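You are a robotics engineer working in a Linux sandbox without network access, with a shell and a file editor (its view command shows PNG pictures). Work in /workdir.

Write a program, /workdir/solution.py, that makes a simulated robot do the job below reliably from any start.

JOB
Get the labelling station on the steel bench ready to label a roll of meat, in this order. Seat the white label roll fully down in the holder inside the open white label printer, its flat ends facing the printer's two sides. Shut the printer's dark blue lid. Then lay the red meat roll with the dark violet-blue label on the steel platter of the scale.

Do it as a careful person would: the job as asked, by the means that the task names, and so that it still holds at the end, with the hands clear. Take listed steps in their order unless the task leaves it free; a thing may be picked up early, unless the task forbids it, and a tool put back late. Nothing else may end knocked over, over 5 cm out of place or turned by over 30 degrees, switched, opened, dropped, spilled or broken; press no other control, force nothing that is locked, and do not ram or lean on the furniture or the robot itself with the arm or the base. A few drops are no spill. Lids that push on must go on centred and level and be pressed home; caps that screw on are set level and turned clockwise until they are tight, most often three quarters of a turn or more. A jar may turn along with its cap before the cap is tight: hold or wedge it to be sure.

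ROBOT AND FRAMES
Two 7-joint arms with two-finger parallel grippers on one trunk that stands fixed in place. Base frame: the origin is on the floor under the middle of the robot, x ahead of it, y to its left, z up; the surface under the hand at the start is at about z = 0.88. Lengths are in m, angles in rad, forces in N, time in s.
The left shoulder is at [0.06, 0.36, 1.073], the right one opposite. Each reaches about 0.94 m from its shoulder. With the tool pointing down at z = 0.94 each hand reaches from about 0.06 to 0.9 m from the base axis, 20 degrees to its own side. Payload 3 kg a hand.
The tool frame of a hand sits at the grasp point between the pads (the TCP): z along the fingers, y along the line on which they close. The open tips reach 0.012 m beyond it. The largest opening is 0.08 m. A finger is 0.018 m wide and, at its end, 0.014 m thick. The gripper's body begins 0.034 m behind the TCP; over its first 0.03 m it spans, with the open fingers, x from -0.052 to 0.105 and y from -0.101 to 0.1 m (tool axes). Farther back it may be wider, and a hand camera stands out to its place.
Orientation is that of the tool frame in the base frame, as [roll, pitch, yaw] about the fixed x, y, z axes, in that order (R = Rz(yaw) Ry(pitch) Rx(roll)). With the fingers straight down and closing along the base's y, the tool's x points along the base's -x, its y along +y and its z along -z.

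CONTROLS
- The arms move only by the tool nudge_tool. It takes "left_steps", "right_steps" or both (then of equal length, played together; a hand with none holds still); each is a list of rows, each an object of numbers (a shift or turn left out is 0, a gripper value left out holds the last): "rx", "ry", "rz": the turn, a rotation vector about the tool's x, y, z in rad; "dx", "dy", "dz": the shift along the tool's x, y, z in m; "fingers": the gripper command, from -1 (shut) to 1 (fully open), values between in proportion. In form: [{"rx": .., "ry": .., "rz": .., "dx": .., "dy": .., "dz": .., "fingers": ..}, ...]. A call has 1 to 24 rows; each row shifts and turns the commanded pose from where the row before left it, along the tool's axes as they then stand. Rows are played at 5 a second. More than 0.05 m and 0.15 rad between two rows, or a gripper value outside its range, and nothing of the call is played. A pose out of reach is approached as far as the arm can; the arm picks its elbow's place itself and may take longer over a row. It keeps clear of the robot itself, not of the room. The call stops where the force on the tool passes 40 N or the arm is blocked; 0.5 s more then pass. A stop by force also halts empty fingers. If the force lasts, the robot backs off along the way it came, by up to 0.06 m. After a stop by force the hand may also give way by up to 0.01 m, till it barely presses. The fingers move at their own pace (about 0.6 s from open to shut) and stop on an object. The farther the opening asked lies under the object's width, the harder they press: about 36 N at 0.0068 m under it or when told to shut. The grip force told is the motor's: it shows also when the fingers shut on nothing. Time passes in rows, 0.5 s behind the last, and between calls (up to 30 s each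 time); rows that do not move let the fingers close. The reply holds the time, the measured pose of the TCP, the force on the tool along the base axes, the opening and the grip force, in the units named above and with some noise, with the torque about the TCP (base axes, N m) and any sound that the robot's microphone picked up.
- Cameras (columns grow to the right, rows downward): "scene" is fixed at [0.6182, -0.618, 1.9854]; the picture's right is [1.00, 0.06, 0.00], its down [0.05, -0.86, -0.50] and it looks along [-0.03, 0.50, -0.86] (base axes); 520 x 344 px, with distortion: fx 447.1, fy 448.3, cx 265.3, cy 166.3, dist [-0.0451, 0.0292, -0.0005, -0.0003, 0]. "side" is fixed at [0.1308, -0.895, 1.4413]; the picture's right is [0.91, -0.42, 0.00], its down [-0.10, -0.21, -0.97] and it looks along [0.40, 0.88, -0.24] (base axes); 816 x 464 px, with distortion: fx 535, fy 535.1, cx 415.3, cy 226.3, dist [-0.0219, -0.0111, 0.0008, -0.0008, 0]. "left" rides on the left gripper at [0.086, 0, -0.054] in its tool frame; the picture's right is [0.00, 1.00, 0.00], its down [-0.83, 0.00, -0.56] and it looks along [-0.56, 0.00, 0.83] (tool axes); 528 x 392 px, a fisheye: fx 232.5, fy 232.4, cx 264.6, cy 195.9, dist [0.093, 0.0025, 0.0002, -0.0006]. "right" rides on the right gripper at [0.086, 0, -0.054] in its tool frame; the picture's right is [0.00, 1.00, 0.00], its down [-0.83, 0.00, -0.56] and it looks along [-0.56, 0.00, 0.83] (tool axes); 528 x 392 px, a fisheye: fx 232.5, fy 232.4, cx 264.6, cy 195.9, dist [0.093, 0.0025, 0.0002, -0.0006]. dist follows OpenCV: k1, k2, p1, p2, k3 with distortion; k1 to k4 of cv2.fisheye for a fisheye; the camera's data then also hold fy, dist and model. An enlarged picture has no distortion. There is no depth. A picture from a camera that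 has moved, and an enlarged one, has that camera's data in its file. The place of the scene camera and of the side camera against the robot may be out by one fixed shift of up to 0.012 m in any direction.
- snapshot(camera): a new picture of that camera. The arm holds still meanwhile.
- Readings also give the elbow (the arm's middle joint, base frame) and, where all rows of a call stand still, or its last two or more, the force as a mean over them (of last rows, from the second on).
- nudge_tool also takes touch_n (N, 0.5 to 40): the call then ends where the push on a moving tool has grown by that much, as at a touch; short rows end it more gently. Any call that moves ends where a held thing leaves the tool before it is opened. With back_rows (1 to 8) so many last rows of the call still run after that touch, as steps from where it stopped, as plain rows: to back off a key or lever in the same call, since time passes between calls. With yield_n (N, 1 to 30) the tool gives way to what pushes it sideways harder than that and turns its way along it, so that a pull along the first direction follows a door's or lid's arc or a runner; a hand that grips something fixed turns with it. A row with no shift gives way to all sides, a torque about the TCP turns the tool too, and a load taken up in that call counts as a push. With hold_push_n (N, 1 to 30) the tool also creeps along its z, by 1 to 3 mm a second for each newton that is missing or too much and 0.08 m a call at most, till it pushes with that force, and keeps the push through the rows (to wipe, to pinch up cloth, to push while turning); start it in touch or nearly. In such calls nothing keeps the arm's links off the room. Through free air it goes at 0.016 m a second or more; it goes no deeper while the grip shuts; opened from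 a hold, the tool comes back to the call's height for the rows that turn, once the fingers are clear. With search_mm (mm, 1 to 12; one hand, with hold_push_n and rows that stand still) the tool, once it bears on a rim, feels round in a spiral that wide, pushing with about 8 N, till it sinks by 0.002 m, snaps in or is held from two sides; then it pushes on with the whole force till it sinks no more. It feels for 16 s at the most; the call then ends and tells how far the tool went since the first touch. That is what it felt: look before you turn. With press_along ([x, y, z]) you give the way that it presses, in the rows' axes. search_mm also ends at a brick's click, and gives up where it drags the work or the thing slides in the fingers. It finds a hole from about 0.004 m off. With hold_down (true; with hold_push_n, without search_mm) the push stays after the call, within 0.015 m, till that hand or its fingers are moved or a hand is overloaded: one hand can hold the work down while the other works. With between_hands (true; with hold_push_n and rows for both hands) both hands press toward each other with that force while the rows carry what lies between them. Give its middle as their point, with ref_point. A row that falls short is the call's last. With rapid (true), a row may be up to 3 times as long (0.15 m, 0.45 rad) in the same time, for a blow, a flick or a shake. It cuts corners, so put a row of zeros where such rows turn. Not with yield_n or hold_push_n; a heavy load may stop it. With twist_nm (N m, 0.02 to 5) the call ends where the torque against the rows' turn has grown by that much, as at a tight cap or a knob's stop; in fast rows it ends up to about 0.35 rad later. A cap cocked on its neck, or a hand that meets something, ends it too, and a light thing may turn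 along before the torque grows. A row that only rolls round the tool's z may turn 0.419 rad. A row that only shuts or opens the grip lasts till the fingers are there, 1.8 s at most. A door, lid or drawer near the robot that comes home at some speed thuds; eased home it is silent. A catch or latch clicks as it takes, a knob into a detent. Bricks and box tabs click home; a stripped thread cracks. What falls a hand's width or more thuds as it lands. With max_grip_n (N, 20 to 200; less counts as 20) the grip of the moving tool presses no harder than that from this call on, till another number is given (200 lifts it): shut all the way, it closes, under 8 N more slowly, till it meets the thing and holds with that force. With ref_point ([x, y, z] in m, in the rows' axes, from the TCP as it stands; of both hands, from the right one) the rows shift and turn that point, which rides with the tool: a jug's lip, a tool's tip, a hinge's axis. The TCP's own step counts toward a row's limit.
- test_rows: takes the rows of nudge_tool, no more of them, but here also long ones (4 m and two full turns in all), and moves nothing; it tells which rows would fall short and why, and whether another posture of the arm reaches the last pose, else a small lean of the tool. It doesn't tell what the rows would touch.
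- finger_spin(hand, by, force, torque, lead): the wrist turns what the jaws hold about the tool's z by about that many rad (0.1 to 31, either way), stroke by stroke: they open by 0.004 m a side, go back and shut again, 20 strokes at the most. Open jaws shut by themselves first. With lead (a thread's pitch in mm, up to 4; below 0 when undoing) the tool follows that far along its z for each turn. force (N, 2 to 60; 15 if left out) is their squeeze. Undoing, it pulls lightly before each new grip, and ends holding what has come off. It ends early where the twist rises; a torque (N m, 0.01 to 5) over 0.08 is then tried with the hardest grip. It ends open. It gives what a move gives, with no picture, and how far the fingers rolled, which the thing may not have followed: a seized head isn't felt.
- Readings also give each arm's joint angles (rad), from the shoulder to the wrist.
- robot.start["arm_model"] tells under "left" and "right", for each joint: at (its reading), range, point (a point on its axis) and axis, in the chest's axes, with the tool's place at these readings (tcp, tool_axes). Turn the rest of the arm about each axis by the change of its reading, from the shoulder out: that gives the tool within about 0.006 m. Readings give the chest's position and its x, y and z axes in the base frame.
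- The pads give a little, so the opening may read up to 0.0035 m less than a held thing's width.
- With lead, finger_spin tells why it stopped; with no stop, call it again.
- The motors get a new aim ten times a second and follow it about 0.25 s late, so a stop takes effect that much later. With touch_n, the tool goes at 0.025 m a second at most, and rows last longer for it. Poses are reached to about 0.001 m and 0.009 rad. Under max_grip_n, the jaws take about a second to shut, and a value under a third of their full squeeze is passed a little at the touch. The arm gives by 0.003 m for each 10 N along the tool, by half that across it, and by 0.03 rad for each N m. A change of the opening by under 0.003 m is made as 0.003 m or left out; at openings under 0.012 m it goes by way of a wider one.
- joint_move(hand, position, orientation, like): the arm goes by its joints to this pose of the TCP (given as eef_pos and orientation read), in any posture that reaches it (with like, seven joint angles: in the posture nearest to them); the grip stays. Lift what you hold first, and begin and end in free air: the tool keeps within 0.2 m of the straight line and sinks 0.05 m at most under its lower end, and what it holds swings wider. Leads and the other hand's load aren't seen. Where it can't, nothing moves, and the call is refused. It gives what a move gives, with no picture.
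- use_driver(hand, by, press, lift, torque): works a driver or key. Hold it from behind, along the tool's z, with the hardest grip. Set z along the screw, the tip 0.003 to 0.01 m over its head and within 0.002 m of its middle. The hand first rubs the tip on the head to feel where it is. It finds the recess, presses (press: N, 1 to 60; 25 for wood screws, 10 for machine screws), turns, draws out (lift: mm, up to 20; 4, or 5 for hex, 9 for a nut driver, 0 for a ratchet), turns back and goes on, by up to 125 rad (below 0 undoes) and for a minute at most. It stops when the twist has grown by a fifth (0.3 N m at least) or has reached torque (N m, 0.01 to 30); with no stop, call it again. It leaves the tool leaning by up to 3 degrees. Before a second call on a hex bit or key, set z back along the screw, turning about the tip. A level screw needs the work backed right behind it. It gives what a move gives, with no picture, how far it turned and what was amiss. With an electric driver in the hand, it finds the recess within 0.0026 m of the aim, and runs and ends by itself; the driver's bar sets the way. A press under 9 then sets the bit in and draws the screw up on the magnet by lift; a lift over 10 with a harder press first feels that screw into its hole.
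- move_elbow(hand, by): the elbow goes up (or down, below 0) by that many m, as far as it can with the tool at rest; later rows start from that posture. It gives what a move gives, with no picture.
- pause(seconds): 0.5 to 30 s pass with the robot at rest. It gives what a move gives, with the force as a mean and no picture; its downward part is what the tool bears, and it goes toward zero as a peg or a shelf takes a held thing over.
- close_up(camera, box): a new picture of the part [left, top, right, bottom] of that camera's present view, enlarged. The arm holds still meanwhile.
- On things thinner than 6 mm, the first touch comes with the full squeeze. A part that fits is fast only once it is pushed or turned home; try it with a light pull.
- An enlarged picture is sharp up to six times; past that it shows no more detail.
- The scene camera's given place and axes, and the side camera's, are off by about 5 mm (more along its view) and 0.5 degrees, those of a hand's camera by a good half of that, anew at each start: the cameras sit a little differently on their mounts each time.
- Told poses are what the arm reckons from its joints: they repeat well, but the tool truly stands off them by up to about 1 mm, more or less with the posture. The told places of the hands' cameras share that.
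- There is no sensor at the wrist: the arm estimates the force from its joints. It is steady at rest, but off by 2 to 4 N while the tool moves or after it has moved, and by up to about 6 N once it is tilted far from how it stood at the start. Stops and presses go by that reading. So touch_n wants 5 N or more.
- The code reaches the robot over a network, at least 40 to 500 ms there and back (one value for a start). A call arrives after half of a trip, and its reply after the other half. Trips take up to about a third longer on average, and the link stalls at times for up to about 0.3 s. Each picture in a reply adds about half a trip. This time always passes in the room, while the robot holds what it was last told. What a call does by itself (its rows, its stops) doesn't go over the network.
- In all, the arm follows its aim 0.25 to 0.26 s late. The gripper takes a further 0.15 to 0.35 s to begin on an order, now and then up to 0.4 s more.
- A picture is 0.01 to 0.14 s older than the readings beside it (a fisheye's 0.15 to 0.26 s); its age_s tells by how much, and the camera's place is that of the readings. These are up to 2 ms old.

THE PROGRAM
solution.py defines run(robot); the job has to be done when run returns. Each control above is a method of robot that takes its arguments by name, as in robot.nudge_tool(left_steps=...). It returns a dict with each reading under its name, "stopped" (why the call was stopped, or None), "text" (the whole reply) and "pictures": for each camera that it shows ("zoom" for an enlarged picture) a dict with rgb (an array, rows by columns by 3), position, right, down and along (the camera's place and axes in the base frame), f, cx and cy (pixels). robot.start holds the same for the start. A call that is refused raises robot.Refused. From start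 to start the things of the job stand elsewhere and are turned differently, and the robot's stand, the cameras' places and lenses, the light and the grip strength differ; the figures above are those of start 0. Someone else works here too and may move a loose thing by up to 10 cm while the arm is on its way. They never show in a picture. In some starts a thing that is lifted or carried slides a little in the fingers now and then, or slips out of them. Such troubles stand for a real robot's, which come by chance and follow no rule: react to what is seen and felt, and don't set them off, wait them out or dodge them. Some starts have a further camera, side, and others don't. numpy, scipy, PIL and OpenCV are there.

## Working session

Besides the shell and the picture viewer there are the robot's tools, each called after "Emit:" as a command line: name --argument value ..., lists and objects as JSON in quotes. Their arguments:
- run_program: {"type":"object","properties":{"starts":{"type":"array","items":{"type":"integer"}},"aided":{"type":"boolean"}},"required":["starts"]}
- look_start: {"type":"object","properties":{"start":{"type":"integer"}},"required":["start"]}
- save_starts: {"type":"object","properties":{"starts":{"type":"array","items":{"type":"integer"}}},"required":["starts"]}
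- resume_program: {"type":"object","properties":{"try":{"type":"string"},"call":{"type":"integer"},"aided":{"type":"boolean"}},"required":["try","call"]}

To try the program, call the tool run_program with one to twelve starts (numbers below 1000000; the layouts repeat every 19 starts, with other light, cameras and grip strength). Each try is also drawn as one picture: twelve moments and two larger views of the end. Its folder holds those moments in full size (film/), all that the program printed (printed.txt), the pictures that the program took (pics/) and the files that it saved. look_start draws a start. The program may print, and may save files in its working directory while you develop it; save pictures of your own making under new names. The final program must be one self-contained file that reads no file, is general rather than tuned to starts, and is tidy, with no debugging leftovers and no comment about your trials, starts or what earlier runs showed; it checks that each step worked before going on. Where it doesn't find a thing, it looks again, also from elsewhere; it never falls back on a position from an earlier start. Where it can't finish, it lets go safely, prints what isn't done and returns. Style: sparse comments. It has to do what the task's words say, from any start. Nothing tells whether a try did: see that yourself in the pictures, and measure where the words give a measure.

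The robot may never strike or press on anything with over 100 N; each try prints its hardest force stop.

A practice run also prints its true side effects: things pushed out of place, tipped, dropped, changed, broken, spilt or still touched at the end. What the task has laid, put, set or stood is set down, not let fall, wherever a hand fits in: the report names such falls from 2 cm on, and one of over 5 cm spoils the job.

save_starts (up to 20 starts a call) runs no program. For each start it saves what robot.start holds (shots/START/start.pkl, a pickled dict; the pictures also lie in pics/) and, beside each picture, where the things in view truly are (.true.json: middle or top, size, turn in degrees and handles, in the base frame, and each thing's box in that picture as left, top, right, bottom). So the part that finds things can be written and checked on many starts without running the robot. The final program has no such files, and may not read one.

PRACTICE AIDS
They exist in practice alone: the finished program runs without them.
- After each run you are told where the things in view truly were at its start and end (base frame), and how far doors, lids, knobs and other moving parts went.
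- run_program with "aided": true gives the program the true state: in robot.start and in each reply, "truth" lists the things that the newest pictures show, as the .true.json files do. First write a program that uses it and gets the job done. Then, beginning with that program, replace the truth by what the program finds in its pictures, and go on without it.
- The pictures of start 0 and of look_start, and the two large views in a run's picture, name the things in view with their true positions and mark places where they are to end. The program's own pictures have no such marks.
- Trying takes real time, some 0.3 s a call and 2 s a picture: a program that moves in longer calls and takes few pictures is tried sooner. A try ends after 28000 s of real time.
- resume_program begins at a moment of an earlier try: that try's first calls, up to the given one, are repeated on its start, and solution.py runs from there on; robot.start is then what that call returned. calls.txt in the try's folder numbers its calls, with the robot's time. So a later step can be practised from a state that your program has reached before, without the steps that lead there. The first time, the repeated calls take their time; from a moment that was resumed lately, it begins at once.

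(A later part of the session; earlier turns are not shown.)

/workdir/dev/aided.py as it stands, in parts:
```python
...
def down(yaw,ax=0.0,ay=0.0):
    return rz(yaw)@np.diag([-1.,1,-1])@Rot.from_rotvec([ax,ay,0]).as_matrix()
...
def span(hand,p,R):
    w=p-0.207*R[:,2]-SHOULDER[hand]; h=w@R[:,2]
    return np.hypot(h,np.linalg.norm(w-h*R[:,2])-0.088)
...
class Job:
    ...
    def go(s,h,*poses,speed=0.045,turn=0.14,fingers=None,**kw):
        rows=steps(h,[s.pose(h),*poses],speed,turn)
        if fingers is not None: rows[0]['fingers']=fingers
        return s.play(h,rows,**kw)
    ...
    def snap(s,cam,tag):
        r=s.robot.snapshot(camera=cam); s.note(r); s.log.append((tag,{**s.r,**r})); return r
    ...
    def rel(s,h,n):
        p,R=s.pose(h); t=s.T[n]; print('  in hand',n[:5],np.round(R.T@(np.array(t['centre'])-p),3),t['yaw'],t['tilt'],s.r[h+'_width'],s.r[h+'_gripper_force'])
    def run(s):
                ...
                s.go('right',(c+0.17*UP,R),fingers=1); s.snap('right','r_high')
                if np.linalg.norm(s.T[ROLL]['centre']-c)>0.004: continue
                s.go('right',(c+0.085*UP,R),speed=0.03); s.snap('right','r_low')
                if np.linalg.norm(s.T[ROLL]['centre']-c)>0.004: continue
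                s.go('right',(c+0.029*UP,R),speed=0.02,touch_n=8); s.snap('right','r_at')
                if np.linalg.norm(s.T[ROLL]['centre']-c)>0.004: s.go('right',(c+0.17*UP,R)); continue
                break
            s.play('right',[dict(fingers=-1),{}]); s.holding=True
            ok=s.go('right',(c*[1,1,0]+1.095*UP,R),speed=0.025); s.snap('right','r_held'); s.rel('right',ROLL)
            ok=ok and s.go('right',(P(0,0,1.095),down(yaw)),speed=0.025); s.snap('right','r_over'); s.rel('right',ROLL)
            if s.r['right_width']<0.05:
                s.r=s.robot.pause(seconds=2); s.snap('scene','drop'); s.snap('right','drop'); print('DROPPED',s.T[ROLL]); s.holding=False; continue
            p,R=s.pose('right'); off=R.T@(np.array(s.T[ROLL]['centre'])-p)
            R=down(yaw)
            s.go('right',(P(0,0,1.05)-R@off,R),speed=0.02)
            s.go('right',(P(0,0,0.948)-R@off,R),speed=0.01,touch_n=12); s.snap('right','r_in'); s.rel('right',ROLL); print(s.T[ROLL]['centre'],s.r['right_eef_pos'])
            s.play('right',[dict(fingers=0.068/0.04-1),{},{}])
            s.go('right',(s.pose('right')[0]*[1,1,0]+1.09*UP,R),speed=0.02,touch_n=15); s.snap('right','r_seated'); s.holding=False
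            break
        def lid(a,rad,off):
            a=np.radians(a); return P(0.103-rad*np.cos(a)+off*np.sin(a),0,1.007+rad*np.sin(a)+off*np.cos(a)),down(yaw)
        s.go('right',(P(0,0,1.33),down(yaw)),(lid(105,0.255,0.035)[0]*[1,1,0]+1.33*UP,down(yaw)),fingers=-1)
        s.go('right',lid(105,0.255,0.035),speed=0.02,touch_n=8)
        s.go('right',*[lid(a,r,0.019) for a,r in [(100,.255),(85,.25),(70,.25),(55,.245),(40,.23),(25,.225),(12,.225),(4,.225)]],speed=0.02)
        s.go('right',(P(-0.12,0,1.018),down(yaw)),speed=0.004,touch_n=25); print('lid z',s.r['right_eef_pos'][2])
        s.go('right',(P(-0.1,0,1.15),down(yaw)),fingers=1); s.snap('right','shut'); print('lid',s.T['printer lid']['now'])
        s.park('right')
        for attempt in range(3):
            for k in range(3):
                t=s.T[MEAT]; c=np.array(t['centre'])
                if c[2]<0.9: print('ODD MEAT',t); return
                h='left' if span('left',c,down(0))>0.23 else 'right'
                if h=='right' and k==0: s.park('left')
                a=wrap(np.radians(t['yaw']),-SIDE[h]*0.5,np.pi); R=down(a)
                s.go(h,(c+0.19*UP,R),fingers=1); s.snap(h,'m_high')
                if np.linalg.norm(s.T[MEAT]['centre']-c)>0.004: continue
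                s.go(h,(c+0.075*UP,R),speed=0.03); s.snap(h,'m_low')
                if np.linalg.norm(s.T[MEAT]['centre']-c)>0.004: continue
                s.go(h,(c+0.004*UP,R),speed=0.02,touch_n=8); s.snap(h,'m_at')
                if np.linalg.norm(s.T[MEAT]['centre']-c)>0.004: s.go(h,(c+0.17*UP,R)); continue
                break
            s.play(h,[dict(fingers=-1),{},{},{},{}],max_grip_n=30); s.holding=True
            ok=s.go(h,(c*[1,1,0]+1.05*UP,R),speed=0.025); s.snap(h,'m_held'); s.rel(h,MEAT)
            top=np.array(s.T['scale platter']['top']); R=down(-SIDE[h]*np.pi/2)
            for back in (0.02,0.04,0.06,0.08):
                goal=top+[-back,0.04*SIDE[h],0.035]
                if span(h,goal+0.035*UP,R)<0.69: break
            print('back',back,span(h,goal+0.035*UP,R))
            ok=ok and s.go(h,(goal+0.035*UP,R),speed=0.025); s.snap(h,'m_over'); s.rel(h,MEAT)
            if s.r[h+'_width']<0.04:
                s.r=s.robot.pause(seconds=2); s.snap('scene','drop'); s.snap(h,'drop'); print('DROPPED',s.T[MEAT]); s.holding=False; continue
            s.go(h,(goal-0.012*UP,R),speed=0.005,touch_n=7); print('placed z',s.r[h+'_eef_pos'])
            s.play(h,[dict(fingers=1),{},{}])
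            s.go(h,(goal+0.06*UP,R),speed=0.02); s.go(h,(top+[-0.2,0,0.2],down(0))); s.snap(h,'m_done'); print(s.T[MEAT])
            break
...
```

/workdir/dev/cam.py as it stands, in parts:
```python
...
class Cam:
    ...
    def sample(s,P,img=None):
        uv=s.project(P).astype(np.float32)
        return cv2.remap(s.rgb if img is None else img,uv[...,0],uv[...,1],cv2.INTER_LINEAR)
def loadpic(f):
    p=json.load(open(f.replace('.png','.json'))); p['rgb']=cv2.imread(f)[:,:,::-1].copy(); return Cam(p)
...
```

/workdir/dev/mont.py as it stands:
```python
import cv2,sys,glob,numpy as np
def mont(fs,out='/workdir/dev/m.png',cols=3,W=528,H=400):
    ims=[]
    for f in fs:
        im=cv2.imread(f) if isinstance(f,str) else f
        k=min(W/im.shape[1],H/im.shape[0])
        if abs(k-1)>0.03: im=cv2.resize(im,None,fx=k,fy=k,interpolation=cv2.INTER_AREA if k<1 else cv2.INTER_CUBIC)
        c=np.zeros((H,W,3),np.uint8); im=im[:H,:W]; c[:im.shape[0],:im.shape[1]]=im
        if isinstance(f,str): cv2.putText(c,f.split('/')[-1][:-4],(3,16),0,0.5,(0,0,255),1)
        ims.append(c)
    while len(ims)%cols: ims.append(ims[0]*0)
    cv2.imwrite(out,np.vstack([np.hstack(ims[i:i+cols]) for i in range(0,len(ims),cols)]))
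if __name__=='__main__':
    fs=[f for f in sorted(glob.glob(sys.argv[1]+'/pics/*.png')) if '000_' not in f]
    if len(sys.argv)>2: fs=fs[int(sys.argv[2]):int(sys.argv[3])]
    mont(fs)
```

Emit:
run_program --starts '[1,2,3]' --aided true

```text
start 1: the program ran to its end; ended at 89 s after 54 calls; force stops 2, the hardest at 58 N; side effects: none; picture: runs/006_start1/film.png
truly, at the start (base frame, m): label roll middle [0.299, -0.142, 0.923], turned 165.0 degrees; label bay top [0.567, -0.178, 0.911], turned -110.0 degrees; printer lid middle [0.695, -0.225, 1.131], turned to 105.0 degrees (shut 0.0, open 105.0); one-pound ground sirloin roll middle [0.389, 0.263, 0.911], turned -176.0 degrees; scale platter top [0.816, 0.171, 0.98], turned -90.0 degrees
truly, at the end (base frame, m): label roll middle [0.568, -0.179, 0.956], turned 70.0 degrees; printer lid middle [0.666, -0.214, 1.135], turned to 91.0 degrees (shut 0.0, open 105.0); one-pound ground sirloin roll middle [0.796, 0.209, 1.011], turned 90.0 degrees; scale platter top [0.816, 0.171, 0.98], turned -90.0 degrees; steak key middle [0.567, 0.196, 0.931], slid to -0.0 (shut 0.0, open 0.002); tare key middle [0.567, 0.141, 0.931], slid to -0.0 (shut 0.0, open 0.002); chuck key middle [0.567, 0.251, 0.931], slid to -0.0 (shut 0.0, open 0.002); sale key middle [0.567, 0.086, 0.931], slid to -0.0 (shut 0.0, open 0.002); beef key middle [0.567, 0.306, 0.931], slid to -0.0 (shut 0.0, open 0.002); print key middle [0.567, 0.031, 0.931], slid to -0.0 (shut 0.0, open 0.002); label scale middle [0.75, 0.169, 0.93], turned -90.0 degrees; scanner key middle [0.6, 0.427, 0.911], slid to -0.0 (shut 0.0, open 0.002); bottle cap middle [0.65, -0.62, 1.054], turned -90.0 degrees; date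 scanner middle [0.62, 0.43, 0.896], turned -82.0 degrees; label printer middle [0.563, -0.181, 0.94], turned -110.0 degrees; lid spring pin middle [0.461, -0.188, 1.001], slid to 0.007 (shut -0.001, open 0.007)
truly, parts that move: printer lid turns from 0 (shut) to 105 (open) degrees: 105 at the start, 91 to 105 on the way, 91 at the end; beef key slides from 0 (shut) to 2 (open) mm: -0 at the start, -0 to -0 on the way, -0 at the end; chuck key slides from 0 (shut) to 2 (open) mm: -0 at the start, -0 to -0 on the way, -0 at the end; steak key slides from 0 (shut) to 2 (open) mm: -0 at the start, -0 to -0 on the way, -0 at the end; tare key slides from 0 (shut) to 2 (open) mm: -0 at the start, -0 to -0 on the way, -0 at the end; lid release turns from 0 (shut) to 14 (open) degrees: -0 at the start, -0 to -0 on the way, -0 at the end; lid spring pin slides from -1 (shut) to 7 (open) mm: 7 at the start, 7 to 7 on the way, 7 at the end; print key slides from 0 (shut) to 2 (open) mm: -0 at the start, -0 to -0 on the way, -0 at the end
  in hand label [-0.   -0.    0.03] 165.0 0 0.0624 23.6
  in hand label [-0.    0.    0.03] 70.0 0 0.0624 24.2
  in hand label [0.001 0.001 0.029] 70.0 0 0.0624 24.1
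[0.568, -0.178, 0.955] [0.5681, -0.1788, 0.9845]
right hand out of reach, approached as far as the arm can row 10 (row 10: the arm is stretched; short by 0.04 m and 0.0 rad)
STOP stopped in row 3 (right hand): the force on the tool passed its limit at 54 N (the readings are from after the stop); the commanded pose is now the measured one
lid z 1.2885
STOP stopped in row 3 (right hand): the force on the tool passed its limit at 58 N (the readings are from after the stop); the commanded pose is now the measured one
lid 92.1
  in hand one-p [-0.    -0.     0.005] -176.0 0 0.0627 23.6
back 0.02 0.6879921416556625
  in hand one-p [-0.001 -0.001  0.008] 90.0 1 0.0629 23.5
placed z [0.7954, 0.211, 1.017]
{'name': 'one-pound ground sirloin roll', 'centre': [0.796, 0.209, 1.011], 'size': [0.166, 0.063, 0.062], 'yaw': 90.0, 'tilt': 0, 'foot_top_z': [0.98, 1.041]}

start 2: the program ran to its end; ended at 90 s after 54 calls; force stops 2, the hardest at 67 N; side effects: none; picture: runs/006_start2/film.png
truly, at the start (base frame, m): label roll middle [0.301, -0.014, 0.923], turned 126.0 degrees; label bay top [0.567, -0.128, 0.911], turned -110.0 degrees; printer lid middle [0.695, -0.175, 1.131], turned to 105.0 degrees (shut 0.0, open 105.0); one-pound ground sirloin roll middle [0.301, 0.136, 0.911], turned 88.0 degrees; scale platter top [0.816, 0.221, 0.98], turned -90.0 degrees
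truly, at the end (base frame, m): label roll middle [0.566, -0.128, 0.955], turned 67.0 degrees; printer lid middle [0.581, -0.133, 1.098], turned to 45.4 degrees (shut 0.0, open 105.0); one-pound ground sirloin roll middle [0.796, 0.261, 1.011], turned 90.0 degrees; scale platter top [0.816, 0.221, 0.98], turned -90.0 degrees; steak key middle [0.567, 0.246, 0.931], slid to -0.0 (shut 0.0, open 0.002); tare key middle [0.567, 0.191, 0.931], slid to -0.0 (shut 0.0, open 0.002); chuck key middle [0.567, 0.301, 0.931], slid to -0.0 (shut 0.0, open 0.002); sale key middle [0.567, 0.136, 0.931], slid to -0.0 (shut 0.0, open 0.002); beef key middle [0.567, 0.356, 0.931], slid to -0.0 (shut 0.0, open 0.002); print key middle [0.567, 0.081, 0.931], slid to -0.0 (shut 0.0, open 0.002); label scale middle [0.75, 0.219, 0.93], turned -90.0 degrees; scanner key middle [0.6, 0.477, 0.911], slid to -0.0 (shut 0.0, open 0.002); date scanner middle [0.62, 0.48, 0.896], turned -82.0 degrees; bottle cap middle [0.65, -0.57, 1.054], turned -90.0 degrees; label printer middle [0.564, -0.131, 0.94], turned -110.0 degrees; thermometer key middle [0.598, 0.582, 0.913], slid to -0.0 (shut 0.0, open 0.002)
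truly, parts that move: printer lid turns from 0 (shut) to 105 (open) degrees: 105 at the start, 43.2 to 105 on the way, 45.4 at the end; chuck key slides from 0 (shut) to 2 (open) mm: -0 at the start, -0 to -0 on the way, -0 at the end; steak key slides from 0 (shut) to 2 (open) mm: -0 at the start, -0 to -0 on the way, -0 at the end; beef key slides from 0 (shut) to 2 (open) mm: -0 at the start, -0 to -0 on the way, -0 at the end; tare key slides from 0 (shut) to 2 (open) mm: -0 at the start, -0 to -0 on the way, -0 at the end; sale key slides from 0 (shut) to 2 (open) mm: -0 at the start, -0 to -0 on the way, -0 at the end; lid release turns from 0 (shut) to 14 (open) degrees: -0 at the start, -0 to -0 on the way, -0 at the end; print key slides from 0 (shut) to 2 (open) mm: -0 at the start, -0 to -0 on the way, -0 at the end
  in hand label [0.002 0.001 0.029] 126.0 0 0.0626 24.8
  in hand label [0.001 0.001 0.03 ] 70.0 0 0.0626 25.1
  in hand label [0.001 0.001 0.029] 70.0 0 0.0626 24.9
[0.567, -0.128, 0.955] [0.5677, -0.1293, 0.9838]
right hand out of reach, approached as far as the arm can row 9 (row 9: the arm is stretched; short by 0.013 m and 0.0 rad)
right hand out of reach, approached as far as the arm can row 3 (row 3: the arm is stretched; short by 0.018 m and 0.0 rad)
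STOP stopped in row 20 (right hand): the force on the tool passed its limit at 54 N (the readings are from after the stop); the commanded pose is now the measured one
lid z 1.1905
STOP stopped in row 2 (right hand): the force on the tool passed its limit at 67 N (the readings are from after the stop); the commanded pose is now the measured one
lid 43.7
  in hand one-p [0.001 0.    0.004] 88.0 1 0.0626 25.0
back 0.02 0.6799958783314609
  in hand one-p [-0.    -0.001  0.007] 90.0 0 0.0629 25.0
placed z [0.7956, 0.2604, 1.0169]
{'name': 'one-pound ground sirloin roll', 'centre': [0.796, 0.261, 1.011], 'size': [0.166, 0.063, 0.062], 'yaw': 90.0, 'tilt': 0, 'foot_top_z': [0.98, 1.041]}

start 3: the program ran to its end; ended at 82 s after 54 calls; force stops 2, the hardest at 73 N; side effects: none; picture: runs/006_start3/film.png
truly, at the start (base frame, m): label roll middle [0.439, 0.074, 0.923], turned 31.0 degrees; label bay top [0.567, -0.178, 0.911], turned -110.0 degrees; printer lid middle [0.695, -0.225, 1.131], turned to 105.0 degrees (shut 0.0, open 105.0); one-pound ground sirloin roll middle [0.44, 0.392, 0.911], turned -75.0 degrees; scale platter top [0.759, 0.164, 0.98], turned 90.0 degrees; lid release middle [0.429, -0.209, 0.997], turned to -0.0 degrees (shut 0.0, open 14.0)
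truly, at the end (base frame, m): label roll middle [0.568, -0.179, 0.956], turned 70.0 degrees; printer lid middle [0.654, -0.21, 1.135], turned to 85.3 degrees (shut 0.0, open 105.0); one-pound ground sirloin roll middle [0.739, 0.203, 1.011], turned -90.0 degrees; scale platter top [0.759, 0.164, 0.98], turned 90.0 degrees; label scale middle [0.825, 0.166, 0.93], turned 90.0 degrees; bottle cap middle [0.65, -0.62, 1.054], turned -90.0 degrees; scanner key middle [0.6, 0.427, 0.911], slid to -0.0 (shut 0.0, open 0.002); date scanner middle [0.62, 0.43, 0.896], turned -82.0 degrees; lid spring pin middle [0.461, -0.189, 1.001], slid to 0.007 (shut -0.001, open 0.007); label printer middle [0.563, -0.182, 0.94], turned -110.0 degrees; lid release middle [0.429, -0.209, 0.997], turned to -0.0 degrees (shut 0.0, open 14.0)
truly, parts that move: printer lid turns from 0 (shut) to 105 (open) degrees: 105 at the start, 85.3 to 105 on the way, 85.3 at the end; lid release turns from 0 (shut) to 14 (open) degrees: -0 at the start, -0 to -0 on the way, -0 at the end; lid spring pin slides from -1 (shut) to 7 (open) mm: 7 at the start, 7 to 7 on the way, 7 at the end; right drawer slides from 0 (shut) to 400 (open) mm: 0 at the start, 0 to 0 on the way, 0 at the end; scanner key slides from 0 (shut) to 2 (open) mm: -0 at the start, -0 to -0 on the way, -0 at the end; thermometer key slides from 0 (shut) to 2 (open) mm: -0 at the start, -0 to -0 on the way, -0 at the end; middle drawer slides from 0 (shut) to 400 (open) mm: 0 at the start, 0 to 0 on the way, 0 at the end; tare key slides from 0 (shut) to 2 (open) mm: -0 at the start, -0 to -0 on the way, -0 at the end
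  in hand label [ 0.   -0.    0.03] 31.0 0 0.0624 38.8
  in hand label [-0.     0.001  0.03 ] 70.0 0 0.0624 39.0
  in hand label [ 0.    -0.     0.029] 70.0 0 0.0624 39.0
[0.567, -0.179, 0.955] [0.5671, -0.1788, 0.9843]
right hand out of reach, approached as far as the arm can row 10 (row 10: the arm is stretched; short by 0.039 m and 0.0 rad)
STOP stopped in row 3 (right hand): the force on the tool passed its limit at 52 N (the readings are from after the stop); the commanded pose is now the measured one
lid z 1.2879
STOP stopped in row 3 (right hand): the force on the tool passed its limit at 73 N (the readings are from after the stop); the commanded pose is now the measured one
lid 87.3
  in hand one-p [-0.    -0.001  0.004] -75.0 0 0.0627 27.1
back 0.02 0.6358927224421764
  in hand one-p [-0.     0.     0.005] -90.0 0 0.0627 26.4
placed z [0.7393, 0.2029, 1.0152]
{'name': 'one-pound ground sirloin roll', 'centre': [0.739, 0.203, 1.011], 'size': [0.166, 0.063, 0.062], 'yaw': -90.0, 'tilt': 0, 'foot_top_z': [0.98, 1.041]}
```

```bash
cd /workdir; python3 -c "
import sys; sys.path.insert(0,'dev')
from cam import *
yaw=np.radians(-20); b=np.array([np.cos(yaw),np.sin(yaw),0]); l=np.array([-np.sin(yaw),np.cos(yaw),0]); o=np.array([0.517,-0.328,0])
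def grid(im,step=0.01,res=0.0005):
    im=im[:,:,::-1].copy()
    for x in range(0,im.shape[1],int(step/res)): cv2.line(im,(x,0),(x,6 if x%100 else 1000),(0,0,255),1)
    for y in range(0,im.shape[0],int(step/res)): cv2.line(im,(0,y),(6 if y%100 else 1000,y),(0,0,255),1)
    return im
ims=[]
c=loadpic('runs/004_start0/pics/060_right.png')
u,v=np.meshgrid(np.arange(-0.2,0.2,0.0005),np.arange(0.1,-0.1,-0.0005))
ims.append(grid(c.sample(o+u[...,None]*b+v[...,None]*l+[0,0,1.014])))
a=np.radians(105); rr=-np.cos(a)*b+[0,0,np.sin(a)]; nn=np.sin(a)*b+[0,0,np.cos(a)]; piv=o+0.103*b+[0,0,1.007]
c=loadpic('runs/002_start0/pics/000_right.png')
ims.append(grid(c.sample(piv+(u[...,None]+0.15)*rr+v[...,None]*l-0.007*nn)))
c=loadpic('runs/003_start0/pics/030_zoom.png')
u,v=np.meshgrid(np.arange(0.2,0.3,0.000125),np.arange(0.025,-0.025,-0.000125))
ims.append(grid(c.sample(piv+(u[...,None])*rr+v[...,None]*nn-0.025*l)))
c=loadpic('runs/004_start0/pics/053_zoom.png')
u,v=np.meshgrid(np.arange(-0.2,0.2,0.0005),np.arange(1.05,0.85,-0.0005))
ims.append(grid(c.sample(o+u[...,None]*b-0.065*l+v[...,None]*[0,0,1])))
from mont import mont
mont(ims,cols=2,W=800,H=400)
"
```

```text
(no output)
```

View /workdir/dev/m.png

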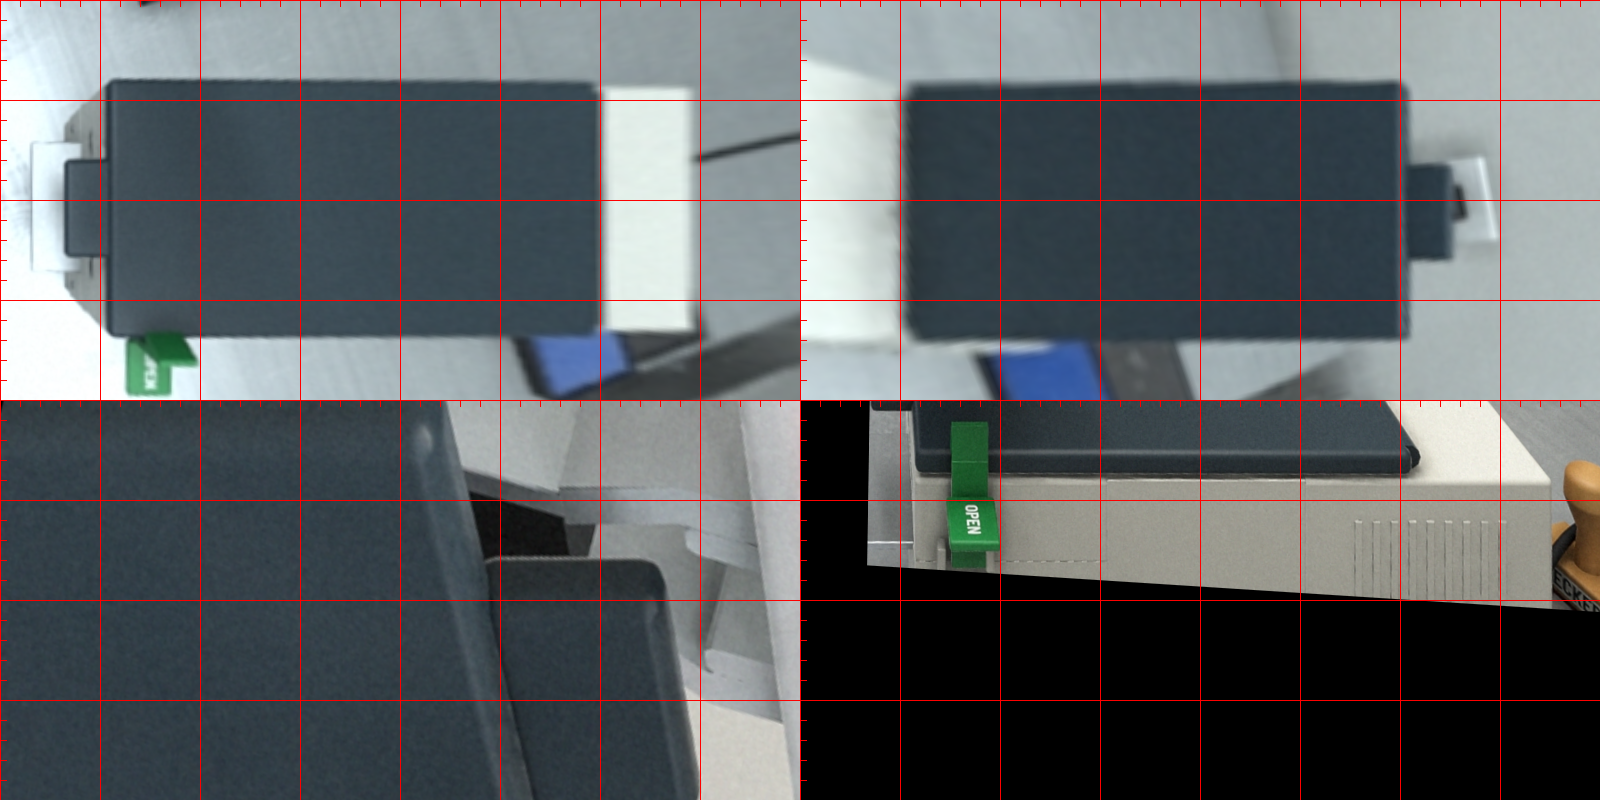

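```bash
cd /workdir; python3 - <<'EOF'
s=open('dev/aided.py').read()
a=s.index("        def lid(a,rad,off):"); b=s.index("        s.go('right',(P(-0.12,0,1.018)")
s=s[:a]+'''        def lid(a,gap=0.0):
            tilt=np.radians(np.interp(a,[70,105],[0,28])); r=np.interp(a,[45,85,105],[0.23,0.242,0.258]); a=np.radians(a)
            n=max(0.006,0.004+(0.273-r)*np.tan(a-np.pi/2+tilt))+gap if a+tilt>np.pi/2 else 0.006+gap
            R=down(yaw,0,-tilt)
            return P(0.103-r*np.cos(a)+n*np.sin(a),0,1.007+r*np.sin(a)+n*np.cos(a))-R@[0.009,0,0.012],R
        p,R=lid(105,0.014)
        s.go('right',(P(-0.02,0,1.20),down(yaw)),(P(0.04,0,1.305),R),(p*[1,1,0]+1.305*UP,R),fingers=-1)
        s.go('right',(p,R),speed=0.02,touch_n=8)
        s.go('right',*[lid(a) for a in range(105,0,-6)],speed=0.02)
'''+s[b:]
s=s.replace("s.snap('right','r_held'); s.rel('right',ROLL)","s.snap('right','r_held')").replace("s.snap('right','r_in'); s.rel('right',ROLL); print(s.T[ROLL]['centre'],s.r['right_eef_pos'])","s.snap('right','r_in')").replace("s.snap(h,'m_held'); s.rel(h,MEAT)","s.snap(h,'m_held')").replace("print('back',back,span(h,goal+0.035*UP,R))","").replace("; print(s.T[MEAT])","").replace("; print('lid',s.T['printer lid']['now'])","")
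open('dev/aided.py','w').write(s)
EOF
python3 -c "
import sys; sys.path.insert(0,'dev')
from aided import *
print(down(0,0,-0.5).round(2))"; cp dev/aided.py solution.py
```

```text
[[-0.88  0.    0.48]
 [ 0.    1.    0.  ]
 [-0.48  0.   -0.88]]
```

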